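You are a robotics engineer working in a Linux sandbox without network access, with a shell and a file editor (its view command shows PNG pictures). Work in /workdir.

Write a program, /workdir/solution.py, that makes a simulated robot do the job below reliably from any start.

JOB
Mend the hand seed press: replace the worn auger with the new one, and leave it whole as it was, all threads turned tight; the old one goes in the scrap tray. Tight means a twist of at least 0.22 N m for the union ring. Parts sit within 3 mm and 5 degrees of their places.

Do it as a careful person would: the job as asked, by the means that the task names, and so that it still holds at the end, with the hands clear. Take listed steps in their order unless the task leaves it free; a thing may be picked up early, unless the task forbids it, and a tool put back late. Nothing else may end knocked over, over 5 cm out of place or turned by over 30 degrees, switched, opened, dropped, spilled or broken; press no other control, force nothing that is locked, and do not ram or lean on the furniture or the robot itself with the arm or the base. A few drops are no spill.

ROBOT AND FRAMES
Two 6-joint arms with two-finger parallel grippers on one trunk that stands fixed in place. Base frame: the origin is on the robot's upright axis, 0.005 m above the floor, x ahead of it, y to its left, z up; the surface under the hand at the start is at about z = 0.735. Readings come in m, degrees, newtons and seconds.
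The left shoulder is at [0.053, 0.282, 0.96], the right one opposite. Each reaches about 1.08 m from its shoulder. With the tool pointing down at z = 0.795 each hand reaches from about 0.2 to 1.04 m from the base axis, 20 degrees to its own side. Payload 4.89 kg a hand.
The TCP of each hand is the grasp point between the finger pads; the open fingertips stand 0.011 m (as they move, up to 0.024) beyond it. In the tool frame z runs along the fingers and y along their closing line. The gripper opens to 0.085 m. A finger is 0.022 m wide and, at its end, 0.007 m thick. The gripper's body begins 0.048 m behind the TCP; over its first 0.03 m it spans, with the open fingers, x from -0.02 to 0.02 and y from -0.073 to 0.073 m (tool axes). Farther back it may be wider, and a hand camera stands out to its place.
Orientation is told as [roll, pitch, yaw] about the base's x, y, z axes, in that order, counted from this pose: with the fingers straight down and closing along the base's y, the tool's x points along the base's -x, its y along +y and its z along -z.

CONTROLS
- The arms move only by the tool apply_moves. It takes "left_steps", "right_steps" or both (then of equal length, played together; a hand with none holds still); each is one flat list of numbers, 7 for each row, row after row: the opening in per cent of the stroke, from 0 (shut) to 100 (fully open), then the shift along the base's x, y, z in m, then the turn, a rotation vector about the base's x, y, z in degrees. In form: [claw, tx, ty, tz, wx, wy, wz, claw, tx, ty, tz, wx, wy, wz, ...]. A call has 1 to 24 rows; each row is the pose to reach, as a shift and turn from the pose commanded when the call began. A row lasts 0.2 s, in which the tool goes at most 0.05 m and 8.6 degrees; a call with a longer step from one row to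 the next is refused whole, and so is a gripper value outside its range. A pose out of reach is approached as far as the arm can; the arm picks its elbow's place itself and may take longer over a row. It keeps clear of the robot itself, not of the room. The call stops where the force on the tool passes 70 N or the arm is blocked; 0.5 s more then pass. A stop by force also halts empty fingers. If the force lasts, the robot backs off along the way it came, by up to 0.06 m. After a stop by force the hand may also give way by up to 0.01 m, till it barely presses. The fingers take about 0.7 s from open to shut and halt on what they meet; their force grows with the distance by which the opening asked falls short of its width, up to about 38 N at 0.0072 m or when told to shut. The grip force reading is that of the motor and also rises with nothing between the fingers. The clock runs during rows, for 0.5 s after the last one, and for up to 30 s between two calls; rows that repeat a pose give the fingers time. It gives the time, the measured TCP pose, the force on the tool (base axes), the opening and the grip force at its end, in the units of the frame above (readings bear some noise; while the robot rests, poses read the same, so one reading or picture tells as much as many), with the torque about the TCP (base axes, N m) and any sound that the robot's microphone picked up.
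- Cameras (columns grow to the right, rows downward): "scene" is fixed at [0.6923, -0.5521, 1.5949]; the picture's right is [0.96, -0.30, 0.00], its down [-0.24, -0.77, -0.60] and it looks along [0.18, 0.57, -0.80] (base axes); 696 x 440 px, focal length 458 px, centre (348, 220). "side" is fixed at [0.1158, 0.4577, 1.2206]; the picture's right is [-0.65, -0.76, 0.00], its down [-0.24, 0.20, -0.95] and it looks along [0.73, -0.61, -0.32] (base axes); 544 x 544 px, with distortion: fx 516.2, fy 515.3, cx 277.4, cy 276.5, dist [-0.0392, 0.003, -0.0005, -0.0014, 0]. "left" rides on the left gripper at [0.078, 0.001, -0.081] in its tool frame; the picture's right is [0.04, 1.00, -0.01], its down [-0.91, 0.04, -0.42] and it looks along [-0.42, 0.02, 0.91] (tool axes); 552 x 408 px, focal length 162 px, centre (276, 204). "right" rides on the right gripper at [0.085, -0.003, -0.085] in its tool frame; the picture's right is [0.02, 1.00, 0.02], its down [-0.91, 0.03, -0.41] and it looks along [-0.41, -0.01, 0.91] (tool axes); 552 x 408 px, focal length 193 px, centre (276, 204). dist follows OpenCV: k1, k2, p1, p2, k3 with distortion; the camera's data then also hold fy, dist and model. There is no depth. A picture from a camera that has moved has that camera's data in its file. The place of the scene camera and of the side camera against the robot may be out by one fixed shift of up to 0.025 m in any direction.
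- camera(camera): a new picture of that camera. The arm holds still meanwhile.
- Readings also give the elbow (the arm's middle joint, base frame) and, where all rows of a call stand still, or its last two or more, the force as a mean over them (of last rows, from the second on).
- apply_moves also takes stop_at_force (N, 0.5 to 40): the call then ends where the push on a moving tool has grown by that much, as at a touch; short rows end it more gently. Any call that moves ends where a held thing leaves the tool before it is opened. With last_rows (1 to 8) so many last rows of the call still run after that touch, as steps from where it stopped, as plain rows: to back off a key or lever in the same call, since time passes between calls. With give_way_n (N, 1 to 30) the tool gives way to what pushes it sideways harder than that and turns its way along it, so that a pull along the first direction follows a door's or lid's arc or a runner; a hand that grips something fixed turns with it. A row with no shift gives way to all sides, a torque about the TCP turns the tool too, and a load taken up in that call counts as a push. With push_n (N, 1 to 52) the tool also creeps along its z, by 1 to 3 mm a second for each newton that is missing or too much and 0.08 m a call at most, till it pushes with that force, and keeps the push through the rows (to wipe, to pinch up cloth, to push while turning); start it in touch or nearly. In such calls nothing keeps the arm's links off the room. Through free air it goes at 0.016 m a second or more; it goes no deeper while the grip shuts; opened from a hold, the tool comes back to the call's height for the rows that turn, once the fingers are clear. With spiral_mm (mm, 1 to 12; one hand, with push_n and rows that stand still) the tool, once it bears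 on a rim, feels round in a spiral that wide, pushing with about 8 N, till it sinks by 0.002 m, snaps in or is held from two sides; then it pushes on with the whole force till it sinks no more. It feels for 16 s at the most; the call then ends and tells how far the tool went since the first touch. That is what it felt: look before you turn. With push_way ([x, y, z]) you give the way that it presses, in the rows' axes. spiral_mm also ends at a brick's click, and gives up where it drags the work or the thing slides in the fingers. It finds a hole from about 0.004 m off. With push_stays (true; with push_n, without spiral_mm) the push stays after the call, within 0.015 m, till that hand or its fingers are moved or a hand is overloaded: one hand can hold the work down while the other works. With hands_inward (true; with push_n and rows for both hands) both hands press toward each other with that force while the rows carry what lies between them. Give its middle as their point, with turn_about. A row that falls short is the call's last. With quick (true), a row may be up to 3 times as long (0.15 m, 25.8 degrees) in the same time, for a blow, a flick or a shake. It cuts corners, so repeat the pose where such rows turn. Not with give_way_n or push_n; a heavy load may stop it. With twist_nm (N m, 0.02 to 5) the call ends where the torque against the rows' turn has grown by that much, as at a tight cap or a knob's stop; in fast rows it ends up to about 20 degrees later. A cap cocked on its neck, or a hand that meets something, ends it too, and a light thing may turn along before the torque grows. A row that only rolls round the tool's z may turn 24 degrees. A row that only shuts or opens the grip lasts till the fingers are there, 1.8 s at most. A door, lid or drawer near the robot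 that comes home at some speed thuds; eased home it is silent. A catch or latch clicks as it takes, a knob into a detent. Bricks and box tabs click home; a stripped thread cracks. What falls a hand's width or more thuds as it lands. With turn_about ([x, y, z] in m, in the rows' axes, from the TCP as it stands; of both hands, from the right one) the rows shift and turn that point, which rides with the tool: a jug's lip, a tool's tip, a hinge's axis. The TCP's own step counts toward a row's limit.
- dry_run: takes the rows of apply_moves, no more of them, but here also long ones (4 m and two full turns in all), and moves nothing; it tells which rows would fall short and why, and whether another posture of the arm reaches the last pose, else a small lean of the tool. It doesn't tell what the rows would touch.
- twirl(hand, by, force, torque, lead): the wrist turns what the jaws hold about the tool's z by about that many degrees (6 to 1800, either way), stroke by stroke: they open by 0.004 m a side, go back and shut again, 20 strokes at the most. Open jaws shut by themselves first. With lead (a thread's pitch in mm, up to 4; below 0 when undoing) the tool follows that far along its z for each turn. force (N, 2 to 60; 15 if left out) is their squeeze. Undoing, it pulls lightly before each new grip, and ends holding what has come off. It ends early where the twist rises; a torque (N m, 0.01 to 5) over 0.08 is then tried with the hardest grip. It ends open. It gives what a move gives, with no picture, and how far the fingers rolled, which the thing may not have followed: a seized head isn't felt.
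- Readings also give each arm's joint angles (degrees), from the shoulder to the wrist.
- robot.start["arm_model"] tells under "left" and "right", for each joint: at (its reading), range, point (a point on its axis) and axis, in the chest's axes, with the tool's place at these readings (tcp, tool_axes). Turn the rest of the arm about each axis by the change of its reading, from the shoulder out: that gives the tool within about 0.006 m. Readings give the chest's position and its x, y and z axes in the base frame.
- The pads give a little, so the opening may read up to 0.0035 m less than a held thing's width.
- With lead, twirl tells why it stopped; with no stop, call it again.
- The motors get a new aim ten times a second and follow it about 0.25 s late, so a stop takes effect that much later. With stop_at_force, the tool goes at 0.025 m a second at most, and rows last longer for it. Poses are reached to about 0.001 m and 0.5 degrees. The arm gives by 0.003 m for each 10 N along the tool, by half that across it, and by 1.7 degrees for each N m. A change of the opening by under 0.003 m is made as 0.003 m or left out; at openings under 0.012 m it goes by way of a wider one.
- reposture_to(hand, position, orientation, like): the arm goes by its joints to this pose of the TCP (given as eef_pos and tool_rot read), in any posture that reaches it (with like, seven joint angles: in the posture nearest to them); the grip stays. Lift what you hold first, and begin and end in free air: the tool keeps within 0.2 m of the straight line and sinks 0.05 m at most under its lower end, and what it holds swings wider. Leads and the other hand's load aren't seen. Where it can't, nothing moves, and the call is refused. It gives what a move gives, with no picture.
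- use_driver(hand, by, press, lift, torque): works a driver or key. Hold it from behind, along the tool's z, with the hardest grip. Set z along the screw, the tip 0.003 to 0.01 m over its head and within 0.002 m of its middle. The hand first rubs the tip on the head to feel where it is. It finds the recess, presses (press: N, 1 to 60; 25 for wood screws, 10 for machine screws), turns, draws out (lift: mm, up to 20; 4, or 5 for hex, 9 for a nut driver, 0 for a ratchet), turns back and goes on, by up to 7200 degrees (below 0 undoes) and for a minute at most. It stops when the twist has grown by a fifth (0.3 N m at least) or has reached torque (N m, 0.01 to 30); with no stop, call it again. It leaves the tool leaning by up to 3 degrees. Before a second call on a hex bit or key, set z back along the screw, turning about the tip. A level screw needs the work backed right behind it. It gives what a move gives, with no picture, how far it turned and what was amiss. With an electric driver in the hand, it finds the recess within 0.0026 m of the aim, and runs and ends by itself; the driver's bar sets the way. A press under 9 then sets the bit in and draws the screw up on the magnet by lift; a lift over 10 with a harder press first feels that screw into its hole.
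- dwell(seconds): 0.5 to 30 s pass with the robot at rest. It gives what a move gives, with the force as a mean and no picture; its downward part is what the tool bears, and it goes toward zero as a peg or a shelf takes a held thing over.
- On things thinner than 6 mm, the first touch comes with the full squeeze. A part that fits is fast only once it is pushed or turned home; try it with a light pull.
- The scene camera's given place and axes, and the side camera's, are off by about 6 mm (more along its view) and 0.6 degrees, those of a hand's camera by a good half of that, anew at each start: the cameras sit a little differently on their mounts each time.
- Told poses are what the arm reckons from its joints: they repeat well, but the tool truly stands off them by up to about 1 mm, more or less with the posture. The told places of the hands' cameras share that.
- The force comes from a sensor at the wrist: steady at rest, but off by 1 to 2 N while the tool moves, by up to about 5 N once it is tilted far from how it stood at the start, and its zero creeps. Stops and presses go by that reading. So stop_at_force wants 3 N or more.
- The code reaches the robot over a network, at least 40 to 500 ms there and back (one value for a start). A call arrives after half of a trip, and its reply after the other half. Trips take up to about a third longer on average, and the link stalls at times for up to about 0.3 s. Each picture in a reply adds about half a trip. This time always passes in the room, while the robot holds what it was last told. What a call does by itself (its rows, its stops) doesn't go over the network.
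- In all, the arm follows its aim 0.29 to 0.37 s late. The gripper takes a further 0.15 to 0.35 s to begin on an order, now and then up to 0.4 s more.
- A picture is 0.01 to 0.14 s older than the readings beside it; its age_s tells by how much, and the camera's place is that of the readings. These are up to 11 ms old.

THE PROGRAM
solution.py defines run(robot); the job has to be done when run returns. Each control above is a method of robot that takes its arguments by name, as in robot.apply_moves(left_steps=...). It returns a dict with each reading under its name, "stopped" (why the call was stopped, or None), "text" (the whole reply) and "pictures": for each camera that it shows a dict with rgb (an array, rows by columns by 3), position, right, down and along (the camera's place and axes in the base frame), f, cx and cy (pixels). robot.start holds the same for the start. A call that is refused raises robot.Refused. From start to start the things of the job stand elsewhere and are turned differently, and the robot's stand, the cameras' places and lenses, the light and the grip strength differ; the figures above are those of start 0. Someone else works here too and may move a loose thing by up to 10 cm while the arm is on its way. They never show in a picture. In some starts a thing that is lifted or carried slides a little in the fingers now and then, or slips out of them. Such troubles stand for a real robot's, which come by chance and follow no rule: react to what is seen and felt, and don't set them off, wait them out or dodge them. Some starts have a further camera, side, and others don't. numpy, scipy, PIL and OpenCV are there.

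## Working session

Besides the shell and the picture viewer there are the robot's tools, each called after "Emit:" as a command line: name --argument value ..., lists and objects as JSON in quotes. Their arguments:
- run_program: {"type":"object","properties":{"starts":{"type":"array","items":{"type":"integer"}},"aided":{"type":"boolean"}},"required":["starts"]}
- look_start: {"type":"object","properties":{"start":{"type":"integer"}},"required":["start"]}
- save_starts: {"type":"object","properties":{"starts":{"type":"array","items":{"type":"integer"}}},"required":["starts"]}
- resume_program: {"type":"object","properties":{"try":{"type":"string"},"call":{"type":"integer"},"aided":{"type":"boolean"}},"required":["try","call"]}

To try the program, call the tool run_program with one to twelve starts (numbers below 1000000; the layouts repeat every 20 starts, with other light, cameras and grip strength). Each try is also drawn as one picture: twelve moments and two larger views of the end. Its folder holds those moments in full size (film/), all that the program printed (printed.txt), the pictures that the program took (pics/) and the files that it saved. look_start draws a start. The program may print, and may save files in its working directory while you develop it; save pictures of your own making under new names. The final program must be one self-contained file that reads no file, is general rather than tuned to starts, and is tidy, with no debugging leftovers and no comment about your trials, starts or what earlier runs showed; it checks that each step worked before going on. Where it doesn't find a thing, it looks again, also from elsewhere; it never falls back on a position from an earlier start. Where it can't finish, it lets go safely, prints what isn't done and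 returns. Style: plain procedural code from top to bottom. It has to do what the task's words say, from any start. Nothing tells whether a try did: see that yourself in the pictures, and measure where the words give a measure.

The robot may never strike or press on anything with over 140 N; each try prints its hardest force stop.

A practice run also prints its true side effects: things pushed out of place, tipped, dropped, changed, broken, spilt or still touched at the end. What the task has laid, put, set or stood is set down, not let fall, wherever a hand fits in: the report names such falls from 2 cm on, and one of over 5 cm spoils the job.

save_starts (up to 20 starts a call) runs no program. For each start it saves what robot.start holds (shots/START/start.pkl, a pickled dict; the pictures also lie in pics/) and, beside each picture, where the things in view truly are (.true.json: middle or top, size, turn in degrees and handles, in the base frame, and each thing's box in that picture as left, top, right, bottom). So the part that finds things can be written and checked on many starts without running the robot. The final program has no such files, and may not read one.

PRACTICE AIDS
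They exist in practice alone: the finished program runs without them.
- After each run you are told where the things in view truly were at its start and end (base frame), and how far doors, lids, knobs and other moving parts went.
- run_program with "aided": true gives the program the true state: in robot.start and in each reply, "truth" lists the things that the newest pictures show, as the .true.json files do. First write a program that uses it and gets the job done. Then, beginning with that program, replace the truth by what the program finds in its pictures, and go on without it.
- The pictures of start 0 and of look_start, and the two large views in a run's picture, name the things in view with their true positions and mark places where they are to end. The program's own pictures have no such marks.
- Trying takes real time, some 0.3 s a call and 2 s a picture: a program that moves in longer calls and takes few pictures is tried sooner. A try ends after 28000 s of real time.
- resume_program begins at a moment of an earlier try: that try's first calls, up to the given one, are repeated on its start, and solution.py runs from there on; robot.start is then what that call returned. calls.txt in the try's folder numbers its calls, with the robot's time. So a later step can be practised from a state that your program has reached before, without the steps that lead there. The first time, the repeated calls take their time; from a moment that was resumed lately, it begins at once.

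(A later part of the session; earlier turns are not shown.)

View /workdir/dev/a.png

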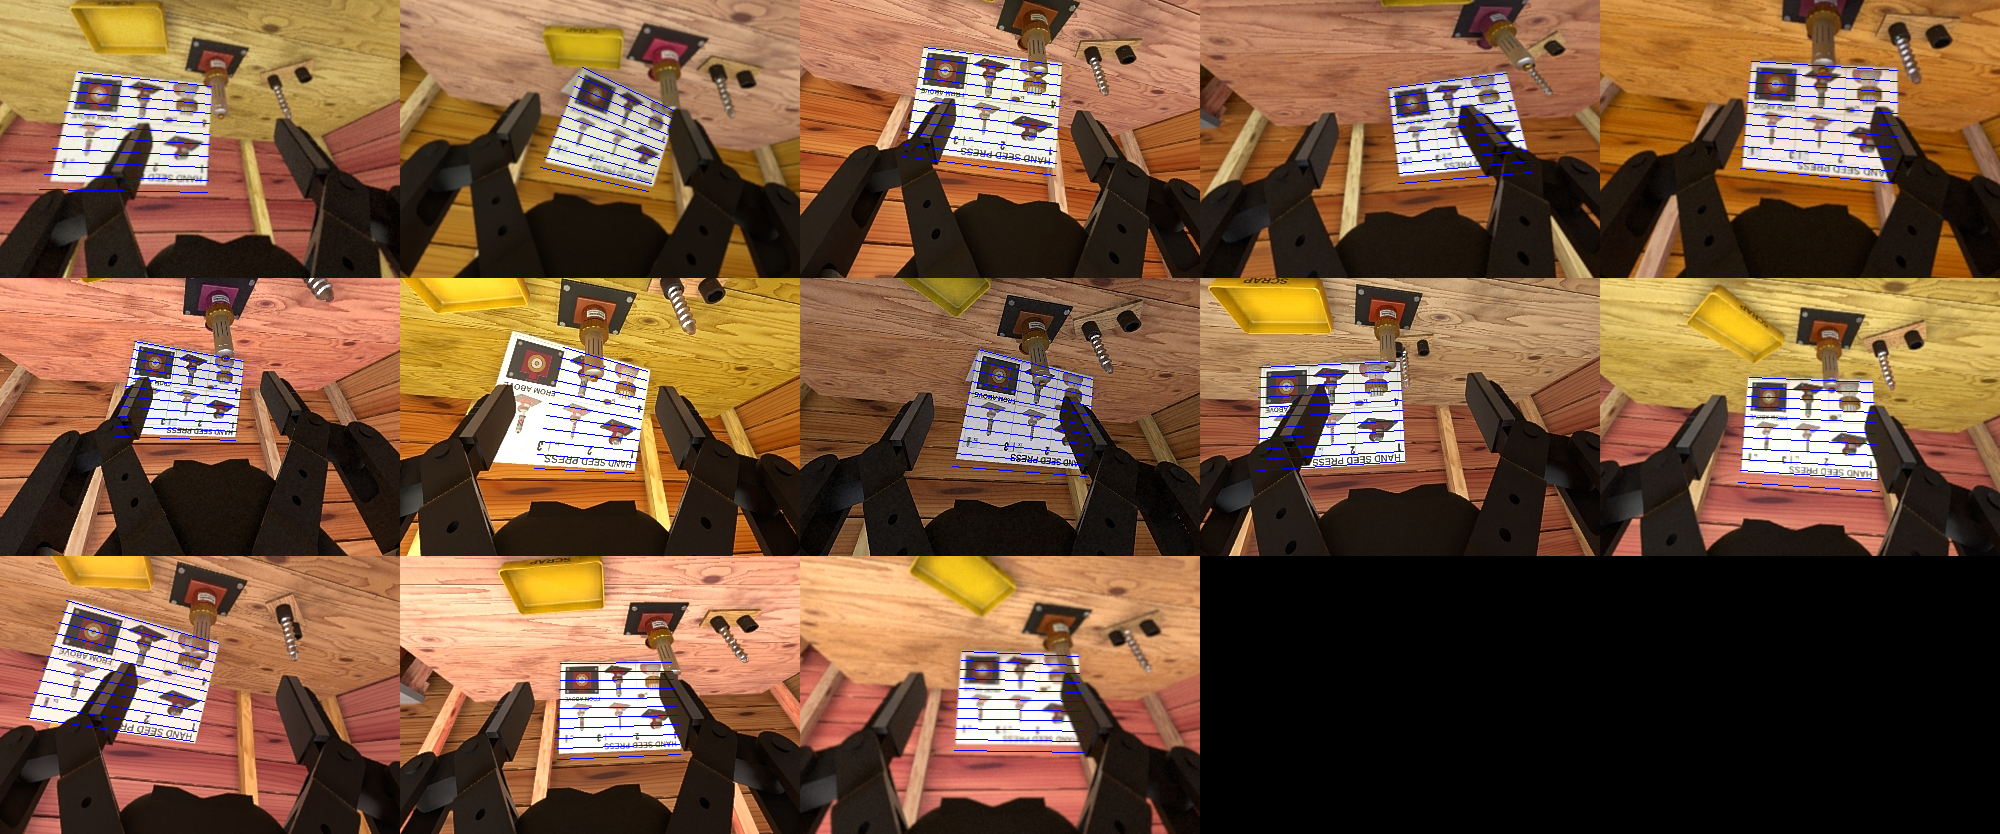

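```bash
cd /workdir; ls dev; cat dev/all.sh; cat dev/p0_head.py dev/p1_move.py
```

```text
a.png
all.sh
b.png
base.py
d_err.py
d_log.py
d_truth.py
e1.py
e2.py
e3.py
e4.py
e5.py
e6.py
lib.py
m_scene0.png
m_scene1.png
m_side0.png
m_side1.png
mk.sh
mx.py
o0.txt
o1.txt
ofl.py
old_p3.py
p0_head.py
p1_move.py
p2a_view.py
p2b_match.py
p2c_find.py
p3_job.py
summ.py
t1.py
t2.py
t3.py
t4.py
t5.py
t6.py
t7.py
t8.py
cd /workdir/dev
./mk.sh p0_head.py p1_move.py p2a_view.py p2b_match.py p2c_find.py p3_job.py "$@"
"""Mend the hand seed press: swap its worn auger for the new one and close it up tight.

Lengths are in metres and angles in degrees. A pose is [x, y, z, yaw, lean, tilt] in the base
frame: the fingers are tilted from straight down toward the yaw and leant about that direction.
The augers and the barrel are rods, each with a foot and a unit axis from the foot to the tip.
"""
from itertools import combinations, product
from types import SimpleNamespace

import cv2
import numpy as np
from scipy import ndimage
from scipy.optimize import least_squares, minimize
from scipy.spatial.transform import Rotation

UP = np.array([0.0, 0.0, 1.0])
SIDE = {"left": 1, "right": -1}
FINGERS_DOWN = np.diag([-1.0, 1.0, -1.0])
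STROKE = 0.085

# Proportions of the press at scale 1; heights are counted from the bench.
AUGER_LENGTH, AUGER_WIDTH, AUGER_SEAT, FLIGHT_PITCH = 0.134, 0.022, 0.017, 0.0143
BARREL_LENGTH, BARREL_WIDTH, NECK_TOP = 0.105, 0.033, 0.073
RING_WIDTH, RING_HEIGHT, THREAD_PITCH = 0.057, 0.072, 0.002
RING_TWIST = 0.4  # N m, safely over the 0.22 N m that count as tight


class Trouble(Exception):
    """A step went wrong and has to be tried again."""


# ---------------------------------------------------------------- poses and plain moves

def unit(vector):
    return vector / np.linalg.norm(vector, axis=-1, keepdims=True)


def heading(yaw):
    yaw = np.radians(yaw)
    return np.stack([np.cos(yaw), np.sin(yaw), 0 * yaw], axis=-1)


def bearing(vector):
    return np.degrees(np.arctan2(vector[..., 1], vector[..., 0]))


def wrap(angle):
    return (angle + 180) % 360 - 180


def axes_of(pose):
    """The tool's axes as columns, for one pose or many."""
    angles = np.asarray(pose)[..., 3:] * [1, 1, -1]
    return Rotation.from_euler("ZXY", angles, degrees=True).as_matrix() @ FINGERS_DOWN


def pose_at(point, offset, yaw, tilt, lean=0.0):
    """The pose that brings the tool-frame offset to the point."""
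    pose = np.array([0, 0, 0, yaw, lean, tilt], float)
    pose[:3] = point - axes_of(pose) @ offset
    return pose


def shifted(pose, shift):
    return np.concatenate([pose[..., :3] + shift, pose[..., 3:]], axis=-1)


def backed_off(pose, distance=0.08):
    return shifted(pose, -distance * axes_of(pose)[..., 2])


def held_rod(height, angle, depth):
    """Foot and axis, in the tool frame, of a rod that stands upright when the tilt is this angle.

    The rod's axis crosses the fingers' this high above its foot and this deep beyond the TCP.
    """
    angle = np.radians(angle)
    axis = np.stack([-np.sin(angle), 0 * angle, -np.cos(angle)], axis=-1)
    return np.multiply.outer(depth, UP) - np.expand_dims(height, -1) * axis, axis


def measured(job, hand):
    turn = Rotation.from_euler("xyz", job.reading[hand + "_tool_rot"], degrees=True)
    angles = turn.as_euler("ZXY", degrees=True) * [1, 1, -1]
    return np.concatenate([job.reading[hand + "_eef_pos"], angles])


def gap_of(job, hand):
    return job.reading[hand + "_finger_gap"]


def line(start, end, step=0.04, turn=7.5):
    """Evenly spaced poses after start, up to end."""
    change = end - start
    angle = np.hypot(change[3], change[5]) + abs(change[4])
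    count = max(1, int(np.ceil(max(np.linalg.norm(change[:3]) / step, angle / turn))))
    return list(np.linspace(start, end, count + 1)[1:])


def play(job, hand, poses, **limits):
    """Run the hand through the poses, one row each. Returns why it was stopped, or None."""
    for first in range(0, len(poses), 24):
        origin, batch = job.aim[hand], np.array(poses[first:first + 24])
        turns = Rotation.from_matrix(axes_of(batch) @ axes_of(origin).T).as_rotvec(degrees=True)
        claw = np.full(len(batch), 100 * job.opening[hand] / STROKE)
        rows = np.column_stack([claw, batch[:, :3] - origin[:3], turns])
        reply = job.robot.apply_moves(**{hand + "_steps": rows.ravel().tolist()}, **limits)
        job.reading.update(reply)
        stopped = reply["stopped"] or ("out of reach" if "out of reach" in reply["text"] else None)
        job.aim[hand] = measured(job, hand) if stopped or "push_n" in limits else batch[-1]
        check_load(job, hand)
        if stopped:
            return stopped
    return None


def resync(job, hand):
    """In free air, draw the remembered aim toward where the hand has come to rest."""
    error = measured(job, hand) - job.aim[hand]
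    large = np.linalg.norm(error[:3]) > 0.0013 or abs(error[3:]).max() > 0.7
    job.aim[hand] = job.aim[hand] + error * (1 if large else 0.3)


def check_load(job, hand):
    load = job.load[hand]
    if load and gap_of(job, hand) < 0.6 * load.part.width:
        job.load[hand] = None
        load.part.lost, load.part.foot = True, np.append(job.aim[hand][:2], job.bench)
        raise Trouble(f"the {load.part.name} slipped out of the fingers")


def move(job, hand, goal, step=0.04, turn=7.5, **limits):
    return play(job, hand, line(job.aim[hand], goal, step, turn) + [goal], **limits)


def set_jaws(job, hand, opening):
    job.opening[hand] = float(np.clip(opening, 0, STROKE))
    play(job, hand, [job.aim[hand]] * 2)


def feel(job, hand, shift, force, step=0.003):
    """Move slowly by the shift until the force is met. Returns whether it was."""
    start = job.aim[hand]
    stopped = move(job, hand, shifted(start, shift), step, stop_at_force=force)
    if stopped and "row's line" in stopped:
        job.aim[hand] = shifted(start, unit(shift) * (unit(shift) @ (job.aim[hand] - start)[:3]))
    return bool(stopped)


# ---------------------------------------------------------------- reach and room

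# Balls (x, y, z, radius) that cover the hand behind its fingers, in the tool frame.
HAND_BALLS = np.array([
    [0, 0.05, -0.066, 0.024], [0, -0.05, -0.066, 0.024], [0, 0, -0.075, 0.028],
    [0.085, 0, -0.1, 0.022], [0.05, 0, -0.112, 0.016], [-0.04, 0, -0.104, 0.024],
    [0, 0, -0.125, 0.042], [0, 0, -0.165, 0.045], [0, 0, -0.21, 0.052], [0, 0, -0.255, 0.055]])


def arm_of(hand, poses):
    """For each pose: how far the arm is from its limits, and points along its forearm."""
    axes = axes_of(poses)
    shoulder = np.array([0.06, 0.42 * SIDE[hand], 0.96])
    wrist = poses[:, :3] - 0.242 * axes[:, :, 2]
    span = np.maximum(np.linalg.norm((wrist - shoulder)[:, :2], axis=1), 0.14)
    swing = bearing(wrist - shoulder) + np.degrees(np.arcsin(SIDE[hand] * 0.134 / span))
    across = heading(swing + 90)
    link = unit(np.cross(axes[:, :, 2], across))
    joint = wrist - 0.1 * link
    forearm = joint + 0.134 * SIDE[hand] * across
    stretch = np.linalg.norm(forearm - shoulder, axis=1)
    roll = np.degrees(np.arccos(np.clip(-np.sum(link * axes[:, :, 0], axis=1), -1, 1)))
    roll = np.max([roll, abs(poses[:, 3] - swing), abs(poses[:, 3])], axis=0)
    spare = np.min([0.81 - stretch, stretch - 0.2, joint[:, 0] - 0.2,
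                    0.68 - abs(forearm[:, 1] + 0.07), (170 - roll) / 500], axis=0)
    bend = np.sqrt(np.maximum(0.41 ** 2 - (stretch / 2) ** 2, 0))[:, None]
    elbow = (forearm + shoulder) / 2 + bend * unit(np.cross(forearm - shoulder, across))
    return spare, np.stack([joint, *np.linspace(forearm, elbow, 6)], axis=1)


def other_hand(hand):
    return "left" if hand == "right" else "right"


def room(job, hand, poses, ignore=(), opening=None, load=None):
    """For each pose, the least margin of the hand to its reach, the bench and the obstacles."""
    poses = np.atleast_2d(poses)
    half = (gap_of(job, hand) if opening is None else opening) / 2
    fingers = [[0, side * (half + out), z, radius] for side in (1, -1) for out, z, radius
               in ((0.004, 0.008, 0.011), (0.008, -0.014, 0.013), (0.016, -0.038, 0.018))]
    balls = np.vstack([fingers, HAND_BALLS])
    if load:
        foot, axis = held_rod(*load.hold)
        carried = [[*(foot + axis * height), load.part.girth / 2]
                   for height in np.linspace(-0.03, load.part.length - 0.02, 8)]
        balls = np.vstack([balls, carried])
    spare, arm = arm_of(hand, poses)
    centres = poses[:, None, :3] + np.einsum("nij,mj->nmi", axes_of(poses), balls[:, :3])
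    centres = np.concatenate([centres, arm], axis=1)
    radii = np.append(balls[:, 3], [0.062, 0.062] + [0.052] * 5)
    gaps = centres[..., 2] - job.bench
    if "bench" in ignore:
        gaps[:, :len(fingers)] = 1
    other = job.aim[other_hand(hand)]
    joints = [other[:3], backed_off(other, 0.24)[:3], *arm_of(other_hand(hand), other[None])[1][0, [0, 1, -1]]]
    capsules = [(start, end, 0.09) for start, end in zip(joints, joints[1:])]
    capsules += [one for name, some in job.obstacles.items() if name not in ignore for one in some]
    for start, end, radius in capsules:
        way = end - start
        along = np.clip((centres - start) @ way / (way @ way), 0, 1)
        gaps = np.minimum(gaps, np.linalg.norm(centres - start - along[..., None] * way, axis=-1) - radius)
    return np.minimum(spare, (gaps - radii).min(axis=1))


def choose(margins, costs, enough=0.015):
    """Index of the cheapest option among those with about the most room, or None if none has any."""
    margins = np.minimum(margins, enough)
    if margins.max() <= 0:
        return None
    return int(np.argmin(np.where(margins >= 0.8 * margins.max(), costs, np.inf)))


def free_sweep(job, hand, pose_for):
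    """The widest range of yaws, up to 110 degrees, in which the hand can work on the press."""
    yaws = np.arange(-165, 166, 5)
    poses = np.array([pose_for(yaw) for yaw in yaws])
    facing = axes_of(poses)[:, 0, 2] > -0.3
    runs, count = ndimage.label(facing & (room(job, hand, poses, ["press"], STROKE) > 0.012))
    if not count:
        return 0, 0
    run = yaws[runs == 1 + np.argmax(np.bincount(runs)[1:])]
    low = np.clip(natural_yaw(hand, job.press) - 55, run[0], max(run[0], run[-1] - 110))
    return low, min(low + 110, run[-1])


def travel(job, hand, goal):
    """Go to the goal through free air: up, across and down, as low as there is room."""
    resync(job, hand)
    start, load = job.aim[hand], job.load[hand]
    wanted = min(0.025, room(job, hand, [start, goal], load=load).min() - 0.003)
    best, best_margin = None, -np.inf
    heights = (0, 0.04, 0.08, 0.13, 0.19, 0.26)
    for rise, fall, detour in sorted(product(heights, heights, (0, 0.1, 0.2)), key=sum):
        top, end = shifted(start, rise * UP), shifted(goal, fall * UP)
        middle = (top + end) / 2
        middle = shifted(middle, -detour * heading(natural_yaw(hand, middle[:3])))
        corners = [start, top, *[middle] * bool(detour), end, goal]
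        legs = [leg for leg in zip(corners, corners[1:]) if not np.allclose(*leg)]
        samples = [pose for leg in legs for pose in line(*leg, 0.015, 5)] + [goal]
        margin = room(job, hand, samples, load=load).min()
        if margin > best_margin + 0.001:
            best, best_margin = legs, margin
        if best_margin >= wanted:
            break
    if best_margin < min(wanted, 0):
        raise Trouble(f"the {hand} arm has no free way")
    step = 0.025 if load else 0.04
    stopped = play(job, hand, [pose for leg in best for pose in line(*leg, step) + [leg[1]]] + [goal])
    if stopped:
        raise Trouble(f"the {hand} arm was stopped on its way ({stopped})")
    resync(job, hand)


def natural_yaw(hand, point):
    return bearing(point - np.array([0.06, 0.28 * SIDE[hand], 0]))


def park(job, hand):
    """Take the hand to its own side, out of the other's way, with any load upright over the bench."""
    load = job.load[hand]
    goal = np.array([0.5, 0.42 if hand == "left" else -0.56, job.bench + 0.3, 0, 0, 0])
    if load:
        goal[[0, 2, 5]] = job.press[0] - 0.1, job.bench + 0.24, load.hold[1]
    if np.linalg.norm((goal - job.aim[hand])[:3]) > 0.03:
        travel(job, hand, goal)


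def withdraw(job, hand):
    """Get the hand away from whatever it is close to: straight up with a load, else backward."""
    if job.load[hand]:
        rise = job.bench + 0.26 - job.aim[hand][2]
        if rise > 0.01:
            feel(job, hand, rise * UP, 20, 0.005)
    elif room(job, hand, job.aim[hand])[0] < 0.02 or job.aim[hand][2] < job.bench + 0.2:
        set_jaws(job, hand, max(job.opening[hand], gap_of(job, hand) + 0.015, 0.04))
        feel(job, hand, -0.08 * axes_of(job.aim[hand])[:, 2], 15, 0.005)
```

```bash
cd /workdir; cat dev/p2a_view.py dev/p2b_match.py
```

```text
# ---------------------------------------------------------------- pictures

def project(view, points):
    """Pixel (column, row) of each point; far outside the picture if it lies behind the camera."""
    local = (points - view.origin) @ view.axes
    pixels = view.f * local[..., :2] / np.maximum(local[..., 2:], 1e-3) + view.centre
    return np.where(local[..., 2:] > 1e-3, pixels, -1e4).clip(-1e4, 1e4)


def on_level(view, pixels, height):
    """Where the rays of the pixels meet a level plane."""
    flat = (pixels - view.centre) / view.f
    rays = np.concatenate([flat, np.ones_like(flat[..., :1])], axis=-1) @ view.axes.T
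    return view.origin + rays * (height - view.origin[2]) / rays[..., 2:]


def sample(image, pixels):
    """The image at a two-dimensional array of pixels, zero outside it."""
    return cv2.remap(image, pixels.astype(np.float32), None, cv2.INTER_LINEAR)


def level_grid(low, high, step, height):
    xs, ys = np.arange(low[0], high[0], step), np.arange(low[1], high[1], step)
    return np.stack(np.broadcast_arrays(xs[:, None], ys[None, :], height), axis=-1)


def set_mount(view, mount):
    """Correct the view's told camera by a shift and a turn (radians), both in its own axes."""
    view.origin = view.told_origin + view.told_axes @ mount[:3]
    view.axes = view.told_axes @ Rotation.from_rotvec(mount[3:]).as_matrix()


def past_fingers(view, gap):
    """Mask of the pixels that the gripper does not hide."""
    half, tip = gap / 2, 0.025 - 0.012 * (gap / STROKE) ** 2
    solids = [list(product((-0.036, 0.036), (-0.034, 0.034), (-0.09, -0.06)))]
    for side in (1, -1):
        solids.append(list(product((-0.012, 0.012), side * np.array([half, half + 0.01]), (tip - 0.04, tip))))
        solids.append([*product((-0.015, 0.015), side * np.array([half, half + 0.017]), [tip - 0.036]),
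                       *product((-0.021, 0.021), side * np.array([half, half + 0.034]), [tip - 0.053]),
                       *product((-0.021, 0.021), side * np.array([half * 0.5, 0.077]), [-0.085])])
    mask = np.ones(view.rgb.shape[:2], np.float32)
    for corners in solids:
        pixels = project(view, view.pose[:3] + np.array(corners) @ axes_of(view.pose).T)
        cv2.fillConvexPoly(mask, cv2.convexHull(pixels.round().astype(np.int32)), 0)
    return cv2.erode(mask, np.ones((5, 5)), borderValue=0)


def edge_field(shade):
    """Each pixel's edge as a vector at twice the gradient's angle, with the contrast evened out."""
    shade = cv2.GaussianBlur(2 * shade - shade.mean(axis=2, keepdims=True), (0, 0), 0.7)
    down, right = np.gradient(shade, axis=(0, 1))
    field = np.dstack([(right ** 2 - down ** 2).mean(axis=2), (2 * right * down).mean(axis=2)])
    energy = (right ** 2 + down ** 2).mean(axis=2)
    usual = cv2.GaussianBlur(energy, (0, 0), 3) + 9 * np.median(energy)
    return field / np.sqrt(energy * usual + 1e-12)[..., None]


def make_view(job, hand, picture):
    view = SimpleNamespace(
        hand=hand, pose=measured(job, hand), rgb=np.ascontiguousarray(picture["rgb"][..., :3]),
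        f=picture["f"], centre=np.array([picture["cx"], picture["cy"]]) - 0.5,
        told_origin=np.array(picture["position"], float),
        told_axes=np.array([picture["right"], picture["down"], picture["along"]], float).T)
    set_mount(view, job.mount[hand])
    view.clear = past_fingers(view, gap_of(job, hand))
    shade = np.log(view.rgb.astype(np.float32) + 20)
    view.grey, view.edges = shade.mean(axis=2), edge_field(shade) * view.clear[..., None]
    return view


def snap(job, hand):
    return make_view(job, hand, job.robot.camera(camera=hand)["pictures"][hand])


def look_from(job, hand, poses):
    """Views from those of the poses that the hand has room for."""
    views = []
    for pose in np.array(poses, float):
        if room(job, hand, pose, load=job.load[hand])[0] > 0.005:
            travel(job, hand, pose)
            views.append(snap(job, hand))
    return views


def grain_on_bench(job, view, grid):
    """The view laid flat on the bench with its contrast evened out, and where it is sharp."""
    pixels = project(view, grid)
    grey = np.log(sample(view.rgb, pixels).astype(np.float32).mean(axis=2) + 10)
    detail = cv2.GaussianBlur(grey, (0, 0), 1) - cv2.GaussianBlur(grey, (0, 0), 6)
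    detail /= np.sqrt(cv2.GaussianBlur(detail ** 2, (0, 0), 8)) + 0.005
    steep = unit(view.origin - grid)[..., 2] > 0.55
    sharp = cv2.erode(((sample(view.clear, pixels) > 0.9) & steep).astype(np.uint8), np.ones((25, 25)))
    return np.clip(128 + 50 * detail, 0, 255).astype(np.uint8), sharp


def match_grain(job, views):
    """Pixels in each pair of views that show the same spot of the bench."""
    step = 0.0015
    grid = level_grid((0.35, -0.55), (1.1, 0.6), step, job.bench)
    flats = [grain_on_bench(job, view, grid) for view in views]
    matches = []
    for (one, (image, sharp)), (two, (other, other_sharp)) in combinations(zip(views, flats), 2):
        spots = cv2.goodFeaturesToTrack(image, 150, 0.02, 14, mask=sharp & other_sharp, blockSize=15)
        if spots is None:
            continue
        found = cv2.calcOpticalFlowPyrLK(image, other, spots, None, winSize=(25, 25), maxLevel=2)[0]
        pairs = np.array([(a, b) for a, b in zip(spots[:, 0], found[:, 0]) if cv2.matchTemplate(
            cv2.getRectSubPix(image, (25, 25), a.tolist()), cv2.getRectSubPix(other, (25, 25), b.tolist()),
            cv2.TM_CCOEFF_NORMED)[0, 0] > 0.75 and np.linalg.norm(a - b) < 25])
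        if len(pairs) >= 5:
            points = grid[0, 0] + step * np.dstack([pairs[..., 1], pairs[..., 0], 0 * pairs[..., 0]])
            matches.append((one, project(one, points[:, 0]), two, project(two, points[:, 1])))
    return matches


def calibrate(job, views):
    """Find the bench's height and how the hand cameras sit from the grain seen in the views."""
    spread = np.tile([0.003] * 3 + [0.005] * 3, 2)

    def adopt(values):
        job.mount = dict(zip(SIDE, (values[:12] * spread).reshape(2, 6)))
        job.bench = values[12] / 100
        for view in views:
            set_mount(view, job.mount[view.hand])

    def misfit(values, matches):
        adopt(values)
        errors = np.concatenate([on_level(one, first, job.bench) - on_level(two, second, job.bench)
                                 for one, first, two, second in matches])[:, :2] / 0.001
        errors /= (1 + np.sum(errors ** 2, axis=1, keepdims=True) / 2) ** 0.45
        return np.concatenate([errors.ravel() * np.sqrt(12 * len(views) / len(errors)), values[:12]])

    values = np.append(np.concatenate(list(job.mount.values())) / spread, 100 * job.bench)
    for _ in range(2):
        matches = match_grain(job, views)
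        if not matches:
            raise Trouble("the bench cannot be made out")
        values = least_squares(misfit, values, args=(matches,), max_nfev=25).x
        adopt(values)


# ---------------------------------------------------------------- matching outlines

def pieces(start, end, count):
    points = np.linspace(start, end, count + 1)
    return np.stack([points[:-1], points[1:]], axis=1)


def round_outline(flanks, rims):
    """Short edges of a turned part, their ends as (height, radius, quarter turns from the viewer).

    A flank is (height, radius, height, radius); a rim is (height, radius, from, to quarter turns).
    """
    edges = []
    for side in (1, -1):
        edges += [pieces((low, near, side), (high, far, side), 1 + int((high - low) / 0.005))
                  for low, near, high, far in flanks]
        edges += [pieces((height, radius, side * first), (height, radius, side * last),
                         2 + int(radius * (last - first) / 0.004)) for height, radius, first, last in rims]
    return np.concatenate(edges)


AUGER_OUTLINE = round_outline(
    [(0, 0.0055, 0.01, 0.0055), (0.011, 0.011, 0.02, 0.011), (0.022, 0.0085, 0.122, 0.0085),
     (0.124, 0.008, 0.134, 0.004)],
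    [(0, 0.0055, 0, 1), (0.011, 0.011, 0, 1), (0.02, 0.011, 0, 1), (0.134, 0.004, 0, 2)])
BARREL_OUTLINE = round_outline(
    [(-0.0115, 0.0283, 0.009, 0.0283), (0.02, 0.0165, 0.094, 0.0165), (0.097, 0.0065, 0.105, 0.0065)],
    [(-0.0115, 0.0283, 0, 1), (0.0095, 0.028, 0, 1.4), (0.0095, 0.0175, 0, 1), (0.094, 0.016, 0, 2),
     (0.105, 0.0065, 0, 2)])
SQUARE = np.concatenate([pieces(start, end, 9) for start, end in (
    ((-0.42, -0.5), (0.42, -0.5)), ((-0.42, 0.5), (0.42, 0.5)),
    ((-0.5, -0.4), (-0.5, 0.4)), ((0.5, -0.4), (0.5, 0.4)))])


def on_rods(view, feet, axes, scales, marks):
    """Pixels of marks (height, radius, quarter turns from the viewer) on each of many rods."""
    beside = np.cross(axes, view.origin - feet)
    distance = np.linalg.norm(beside, axis=1, keepdims=True) + 1e-9
    beside = beside / distance
    height, radius, quarters = marks.reshape(-1, 3).T
    height, radius = height * np.reshape(scales, (-1, 1)), radius * np.reshape(scales, (-1, 1))
    angle = quarters * np.pi / 2
    angle = angle - np.sin(angle) * np.minimum(radius / distance, 1)
    local = np.stack(np.broadcast_arrays(height, radius * np.cos(angle), radius * np.sin(angle)), axis=-1)
    frames = np.stack(np.broadcast_arrays(axes, np.cross(beside, axes), beside), axis=1)
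    return project(view, feet[:, None] + local @ frames).reshape(len(feet), *marks.shape[:-1], 2)


def on_rectangles(view, centres, height, yaws, sizes):
    """Pixels of the short edges of many level rectangles."""
    sides = np.stack([heading(yaws), heading(yaws + 90)], axis=1) * sizes[:, :, None]
    middles = np.column_stack([centres, np.broadcast_to(height, len(centres))])
    return project(view, middles[:, None, None] + SQUARE @ sides[:, None])


def edge_match(view, ends):
    """How well the view's edges run along each set of short edges, and the share of them in sight."""
    middle, way = ends.mean(axis=2), ends[:, :, 1] - ends[:, :, 0]
    field = sample(view.ridges, middle)
    right, down = way[..., 0], way[..., 1]
    match = (field[..., 0] * (down ** 2 - right ** 2) - field[..., 1] * 2 * right * down)
    return np.array([(match / (right ** 2 + down ** 2 + 0.3)).mean(axis=1), field[..., 2].mean(axis=1)])


def flight_match(view, feet, axes, scales):
    """How clearly each rod shows the stripes of an auger's flight, from 0 to 1."""
    heights = 0.04 + FLIGHT_PITCH * np.arange(24) / 4
    marks = np.array([[(height, 0.008, quarters) for height in heights] for quarters in (-0.35, 0.35)])
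    pixels = on_rods(view, feet, axes, scales, marks).reshape(len(feet), -1, 2)
    grey = sample(view.grey, pixels).reshape(len(feet), 2, 6, 4)
    clear = sample(view.clear, pixels).reshape(grey.shape).min(axis=3) > 0.99
    waves = (grey @ np.array([1, 1j, -1, -1j])) * clear
    return abs((waves / (abs(waves) + 0.25)).mean(axis=2)).mean(axis=1)


def best_match(views, match, guesses, freedom, blurs, distance):
    """Climb from the best guesses through ever sharper edges. Returns the winner and its score.

    match(view, guesses) gives edge_match's pair. freedom is the change in each number of a
    guess that moves its outline by about a metre, or zero where it is fixed. blurs are in
    metres at about this distance from the cameras.
    """
    def score(trials):
        batches = np.array_split(trials, 1 + len(trials) // 3000)
        total, seen = np.hstack([sum(match(view, batch) for view in views) for batch in batches])
        return total / np.maximum(seen, 0.7 * len(views))

    random = np.random.default_rng(0)
    guesses = np.atleast_2d(np.array(guesses, float))
    for stage, blur in enumerate(blurs):
        for view in views:
            width = max(0.6, blur * view.f / distance)
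            ridges = cv2.GaussianBlur(view.edges, (0, 0), width) - cv2.GaussianBlur(view.edges, (0, 0), 3 * width + 2)
            view.ridges = np.dstack([ridges, view.clear])
        guesses = guesses[np.argsort(-score(guesses))[:4 ** (len(blurs) - stage)]]
        for step in blur * np.geomspace(1, 0.35 if stage + 1 < len(blurs) else 0.1, 4 + 3 * stage):
            changes = random.normal(size=(len(guesses), max(16, 200 // len(guesses)), len(freedom)))
            changes[:, 0] = 0
            trials = guesses[:, None] + changes * step * np.array(freedom)
            scores = score(trials.reshape(-1, len(freedom))).reshape(len(guesses), -1)
            guesses = trials[np.arange(len(guesses)), scores.argmax(axis=1)]
    return guesses[scores.max(axis=1).argmax()], scores.max()


def spread_out(*ranges):
    return np.stack(np.meshgrid(*ranges, indexing="ij"), axis=-1).reshape(-1, len(ranges))


def around(point, reach, step):
    return [middle + np.arange(-reach, reach + step / 2, step) for middle in point[:2]]
```

```bash
cd /workdir; cat dev/p2c_find.py
```

```text
# ---------------------------------------------------------------- finding things

def beyond(values, low, high):
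    """How far each row of values lies outside the bounds, in units of their width."""
    low, high = np.array(low), np.array(high)
    return (np.maximum(0, np.maximum(low - values, values - high)) / (high - low)).sum(axis=1)


def set_press_top(job, top):
    """Enter the press as an obstacle that is built up to this height at scale 1."""
    foot, spout = job.press, 0.045 * heading(job.press_yaw)
    job.obstacles["press"] = [(foot, foot + 0.055 * job.scale * UP, 0.034),
                              (foot - 0.04 * UP, foot - 0.03 * UP, 0.065),
                              (foot + 0.04 * UP, foot + 0.04 * UP + spout, 0.022),
                              (foot, foot + (top * job.scale - 0.012) * UP, 0.018)]


def find_press(job, views):
    """Fit the press's plate, ring and barrel: place, yaw and scale."""
    def match(view, guess):
        feet = np.column_stack([guess[:, :2], job.bench + NECK_TOP * guess[:, 3]])
        plate = on_rectangles(view, guess[:, :2], job.bench + 0.005, guess[:, 2], guess[:, 3:] * [0.12, 0.15])
        barrel = on_rods(view, feet, UP, guess[:, 3], BARREL_OUTLINE[::2])
        return (edge_match(view, plate) + edge_match(view, barrel)) / 2

    guesses = spread_out(*around([0.72, 0], 0.33, 0.014), np.arange(-36, 37, 12), [1])
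    best, score = best_match(views, match, guesses, [1, 1, 700, 8], [0.007, 0.003, 0.001], 0.4)
    if score < 0.34:
        raise Trouble("the press is not in sight")
    job.press, job.press_yaw, job.scale = np.append(best[:2], job.bench), best[2], best[3]
    set_press_top(job, NECK_TOP + BARREL_LENGTH)


def find_leaflet(job, views):
    """Enter the white card that leans behind the press as an obstacle, if there is one."""
    border = [(side, up, side, 0) for side in (-1, 1) for up in np.arange(0.02, 0.16, 0.02)]
    border = np.array(border + [(along, 0, 0, -1) for along in np.linspace(-0.9, 0.9, 18)])
    for view in views:
        usual, bright = np.percentile(view.rgb[view.clear > 0, 2], [50, 98.5])
        white = np.clip((view.rgb[..., 2] - usual) / (bright - usual + 1) * 2.5 - 1, 0, 1)
        view.white = np.dstack([white.astype(np.float32), view.clear])

    def on_card(guess, along, up):
        lean = np.radians(guess[:, 4:])
        slope = heading(guess[:, 2]) * np.sin(lean) + UP * np.cos(lean)
        foot = np.column_stack([guess[:, :2], np.full(len(guess), job.bench)])
        return foot[:, None] + along[..., None] * heading(guess[:, 2] + 90)[:, None] + up[..., None] * slope[:, None]

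    def match(view, guess):
        contrast, seen = 0, 0
        for width in (0.006, 0.02):
            inside, outside = (sample(view.white, project(view, on_card(
                guess, border[:, 0] * guess[:, 3:4] / 2 + out * border[:, 2], border[:, 1] + out * border[:, 3])))
                for out in (-width, width))
            both = inside[..., 1] * outside[..., 1] / 2
            contrast, seen = contrast + (both * (inside - outside)[..., 0]).mean(axis=1), seen + both.mean(axis=1)
        return np.array([contrast - beyond(guess[:, 3:], [0.25, 5], [0.55, 45]), seen])

    guesses = spread_out(*around(job.press + [0.2, 0, 0], 0.3, 0.025), np.arange(-48, 49, 8), [0.42], [28])
    best, score = best_match(views, match, guesses, [1, 1, 250, 2, 400], [0.015, 0.006, 0.003], 0.4)
    if score > 0.15:
        rows = [on_card(best[None], best[3] * np.array([-0.5, 0.5]), np.array([up, up]))[0]
                for up in np.arange(0.01, 0.32, 0.03)]
        job.obstacles["leaflet"] = [(start, end, 0.012) for start, end in rows]
        job.leaflet = best


def in_front(job, points):
    """Which of the points lie neither under nor behind the leaflet."""
    if job.leaflet is None:
        return np.ones(len(points), bool)
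    offsets, yaw = points[:, :2] - job.leaflet[:2], job.leaflet[2]
    return (offsets @ heading(yaw)[:2] < 0) | (abs(offsets @ heading(yaw + 90)[:2]) > job.leaflet[3] / 2)


def find_tray(job, views, middle, reach, yaws):
    """Fit the scrap tray's rim near the middle given. Returns whether it is there."""
    def match(view, guess):
        rim = edge_match(view, on_rectangles(view, guess[:, :2], job.bench + guess[:, 5], guess[:, 2], guess[:, 3:5]))
        rim[0] -= beyond(guess[:, 3:], [0.165, 0.098, 0.028], [0.21, 0.13, 0.038])
        return rim

    guesses = spread_out(*around(middle, reach, 0.014), yaws, [0.186], [0.114], [0.033])
    guesses = guesses[in_front(job, guesses) & (np.linalg.norm(guesses[:, :2] - job.press[:2], axis=1) > 0.1)]
    distance = np.mean([view.origin[2] for view in views]) - job.bench
    best, score = best_match(views, match, guesses, [1, 1, 700, 1, 1, 0.5], [0.007, 0.003, 0.0015], distance)
    if score < 0.42:
        return False
    job.tray = SimpleNamespace(centre=np.append(best[:2], job.bench + 0.004), yaw=best[2], size=best[3:5])
    sides = heading(best[2] + np.array([0, 90])) * best[3:5, None] / 2
    corners = job.tray.centre + 0.026 * UP + np.array([[1, 1], [1, -1], [-1, -1], [-1, 1]]) @ sides
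    job.obstacles["tray"] = [(corners[index - 1], corners[index], 0.006) for index in range(4)]
    return True


def rod_match(job, part, view, feet, axes, hidden=-1.0, stripes=0.0):
    """edge_match for the part's outline above the hidden height, with weight on an auger's stripes."""
    outline = part.outline[part.outline[:, 0, 0] > hidden]
    result = edge_match(view, on_rods(view, feet, axes, job.scale, outline[::2 if stripes else 1]))
    if stripes and part is not job.barrel:
        result[0] += stripes * flight_match(view, feet, axes, job.scale)
    return result


def fit_rod(job, part, views, guesses, freedom, blurs, distance, **look):
    """Fit the part from guesses of its middle and axis. Returns its score, foot and axis."""
    def match(view, guess):
        axes = unit(guess[:, 3:])
        return rod_match(job, part, view, guess[:, :3] - axes * part.length / 2, axes, **look)

    best, score = best_match(views, match, guesses, freedom, blurs, distance)
    return score, best[:3] - unit(best[3:]) * part.length / 2, unit(best[3:])


def on_press(job, part):
    return part.axis[2] > 0.95 and np.linalg.norm((part.foot - job.press)[:2]) < 0.015


def middle_of(part):
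    return part.foot + part.axis * part.length / 2


def note_place(job, part, foot, axis):
    part.foot, part.axis, part.lost = foot, axis, False
    job.obstacles[part.name] = [] if on_press(job, part) else [(foot, foot + axis * part.length, part.girth / 2 + 0.006)]


def spot_part(job, part, views, middle, reach, lying=True, passed=()):
    """Note the likeliest place of the part in views from above, away from the places passed."""
    others = [middle_of(other) for other in (job.new, job.worn, job.barrel)
              if other is not part and other.name in job.obstacles and not on_press(job, other)]

    def open_places(step, *ranges):
        guesses = spread_out(*around(middle, reach, step), *ranges)
        for place in [*others, *passed]:
            guesses = guesses[np.linalg.norm(guesses[:, :2] - place[:2], axis=1) > 0.03]
        return guesses[in_front(job, guesses)]

    guesses = open_places(0.004, [job.bench + 0.008 + part.length / 2], [0], [0], [1])
    guesses = np.vstack([guesses, [*(job.press + (part.seat + part.length / 2) * UP), *UP]])
    fits = [fit_rod(job, part, views, guesses, [1, 1, 0, 0, 0, 0], [0.003, 0.002, 0.001], 0.35, stripes=0.7)]
    if lying:
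        guesses = open_places(0.011, [job.bench + part.girth / 2 + 0.003], np.arange(0, 360, 360 / 19))
        guesses = np.column_stack([guesses[:, :3], heading(guesses[:, 3])])
        fits.append(fit_rod(job, part, views, guesses, [1, 1, 1, 15, 15, 15], [0.004, 0.003, 0.002, 0.001], 0.35,
                            stripes=0.7))
    score, foot, axis = max(fits, key=lambda fit: fit[0])
    note_place(job, part, foot, axis)
    return score


def refine_part(job, part, views, reach):
    """Fit the part closely to near views. Returns whether it is there."""
    middle = middle_of(part)
    if part.axis[2] > 0.9:
        guesses = spread_out(*around(middle, reach, 0.003), *np.append(middle[2], part.axis)[:, None])
        hidden = -1 if part is job.barrel else 0.06 if on_press(job, part) else 0.04
        score, foot, axis = fit_rod(job, part, views, guesses, [1, 1, 0, 4, 4, 0], [0.002, 0.001], 0.17, hidden=hidden)
    else:
        places = spread_out(*around(middle, reach, 0.004), middle[2] + np.array([-0.005, 0, 0.005]))
        guesses = [[*place, *(way * part.axis)] for place in places for way in (1, -1)]
        score, foot, axis = fit_rod(job, part, views, guesses, [1, 1, 1, 15, 15, 15], [0.003, 0.002, 0.001], 0.17)
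    if score > 0.2:
        note_place(job, part, foot, axis)
    return score > 0.2


def check_hold(job, hand, views):
    """Measure in the hand's own views how far the load has slid or swung in the fingers."""
    load = job.load[hand]
    height, angle, depth = load.hold

    def match(view, guess):
        feet, axes = held_rod(*guess[:, :3].T)
        feet[:, 1] = guess[:, 3]
        tool = axes_of(view.pose)
        result = rod_match(job, load.part, view, view.pose[:3] + feet @ tool.T, axes @ tool.T)
        result[0] -= 0.012 * np.log1p(((guess - [*load.hold, 0]) / [0.008, 1.5, 0.0015, 0.002]) ** 2).sum(axis=1)
        return result

    guesses = spread_out(height + np.arange(-0.012, 0.046, 0.003), angle + np.arange(-30, 31, 3), [depth], [0])
    best, score = best_match(views, match, guesses, [1, 700, 0.7, 0.5], [0.002, 0.0012, 0.0007], 0.13)
    if score < 0.12:
        raise Trouble(f"the {load.part.name} cannot be made out in the fingers")
    load.hold = best[:3]


def slot_turn(job, view, foot):
    """The bearing of one of the ten slots of the barrel, standing upright at this foot."""
    quarters = np.arange(-0.39, 0.4, 0.02)
    marks = spread_out(np.arange(0.032, 0.06, 0.002), [BARREL_WIDTH / 2], quarters)
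    grey = sample(view.grey, on_rods(view, foot[None], UP, job.scale, marks)).reshape(-1, len(quarters))
    wave = np.sum(grey.mean() - grey, axis=0) @ np.exp(10j * quarters * np.pi / 2)
    return bearing(view.origin - foot) + np.degrees(np.angle(wave)) / 10


def press_levels(job, views):
    """How far the union ring and the barrel's top stand above their places in a closed press."""
    is_ring = BARREL_OUTLINE[:, 0, 0] < 0.01
    foot = job.press + job.barrel.seat * UP
    guesses = foot + np.outer(np.arange(-0.004, 0.015, 0.001), UP)
    return np.array([
        best_match(views, lambda view, feet: edge_match(view, on_rods(view, feet, UP, job.scale, outline)),
                   guesses, [0.5, 0.5, 1], [0.0015, 0.0007], 0.17)[0][2] - foot[2]
        for outline in (BARREL_OUTLINE[is_ring], BARREL_OUTLINE[~is_ring])])
```

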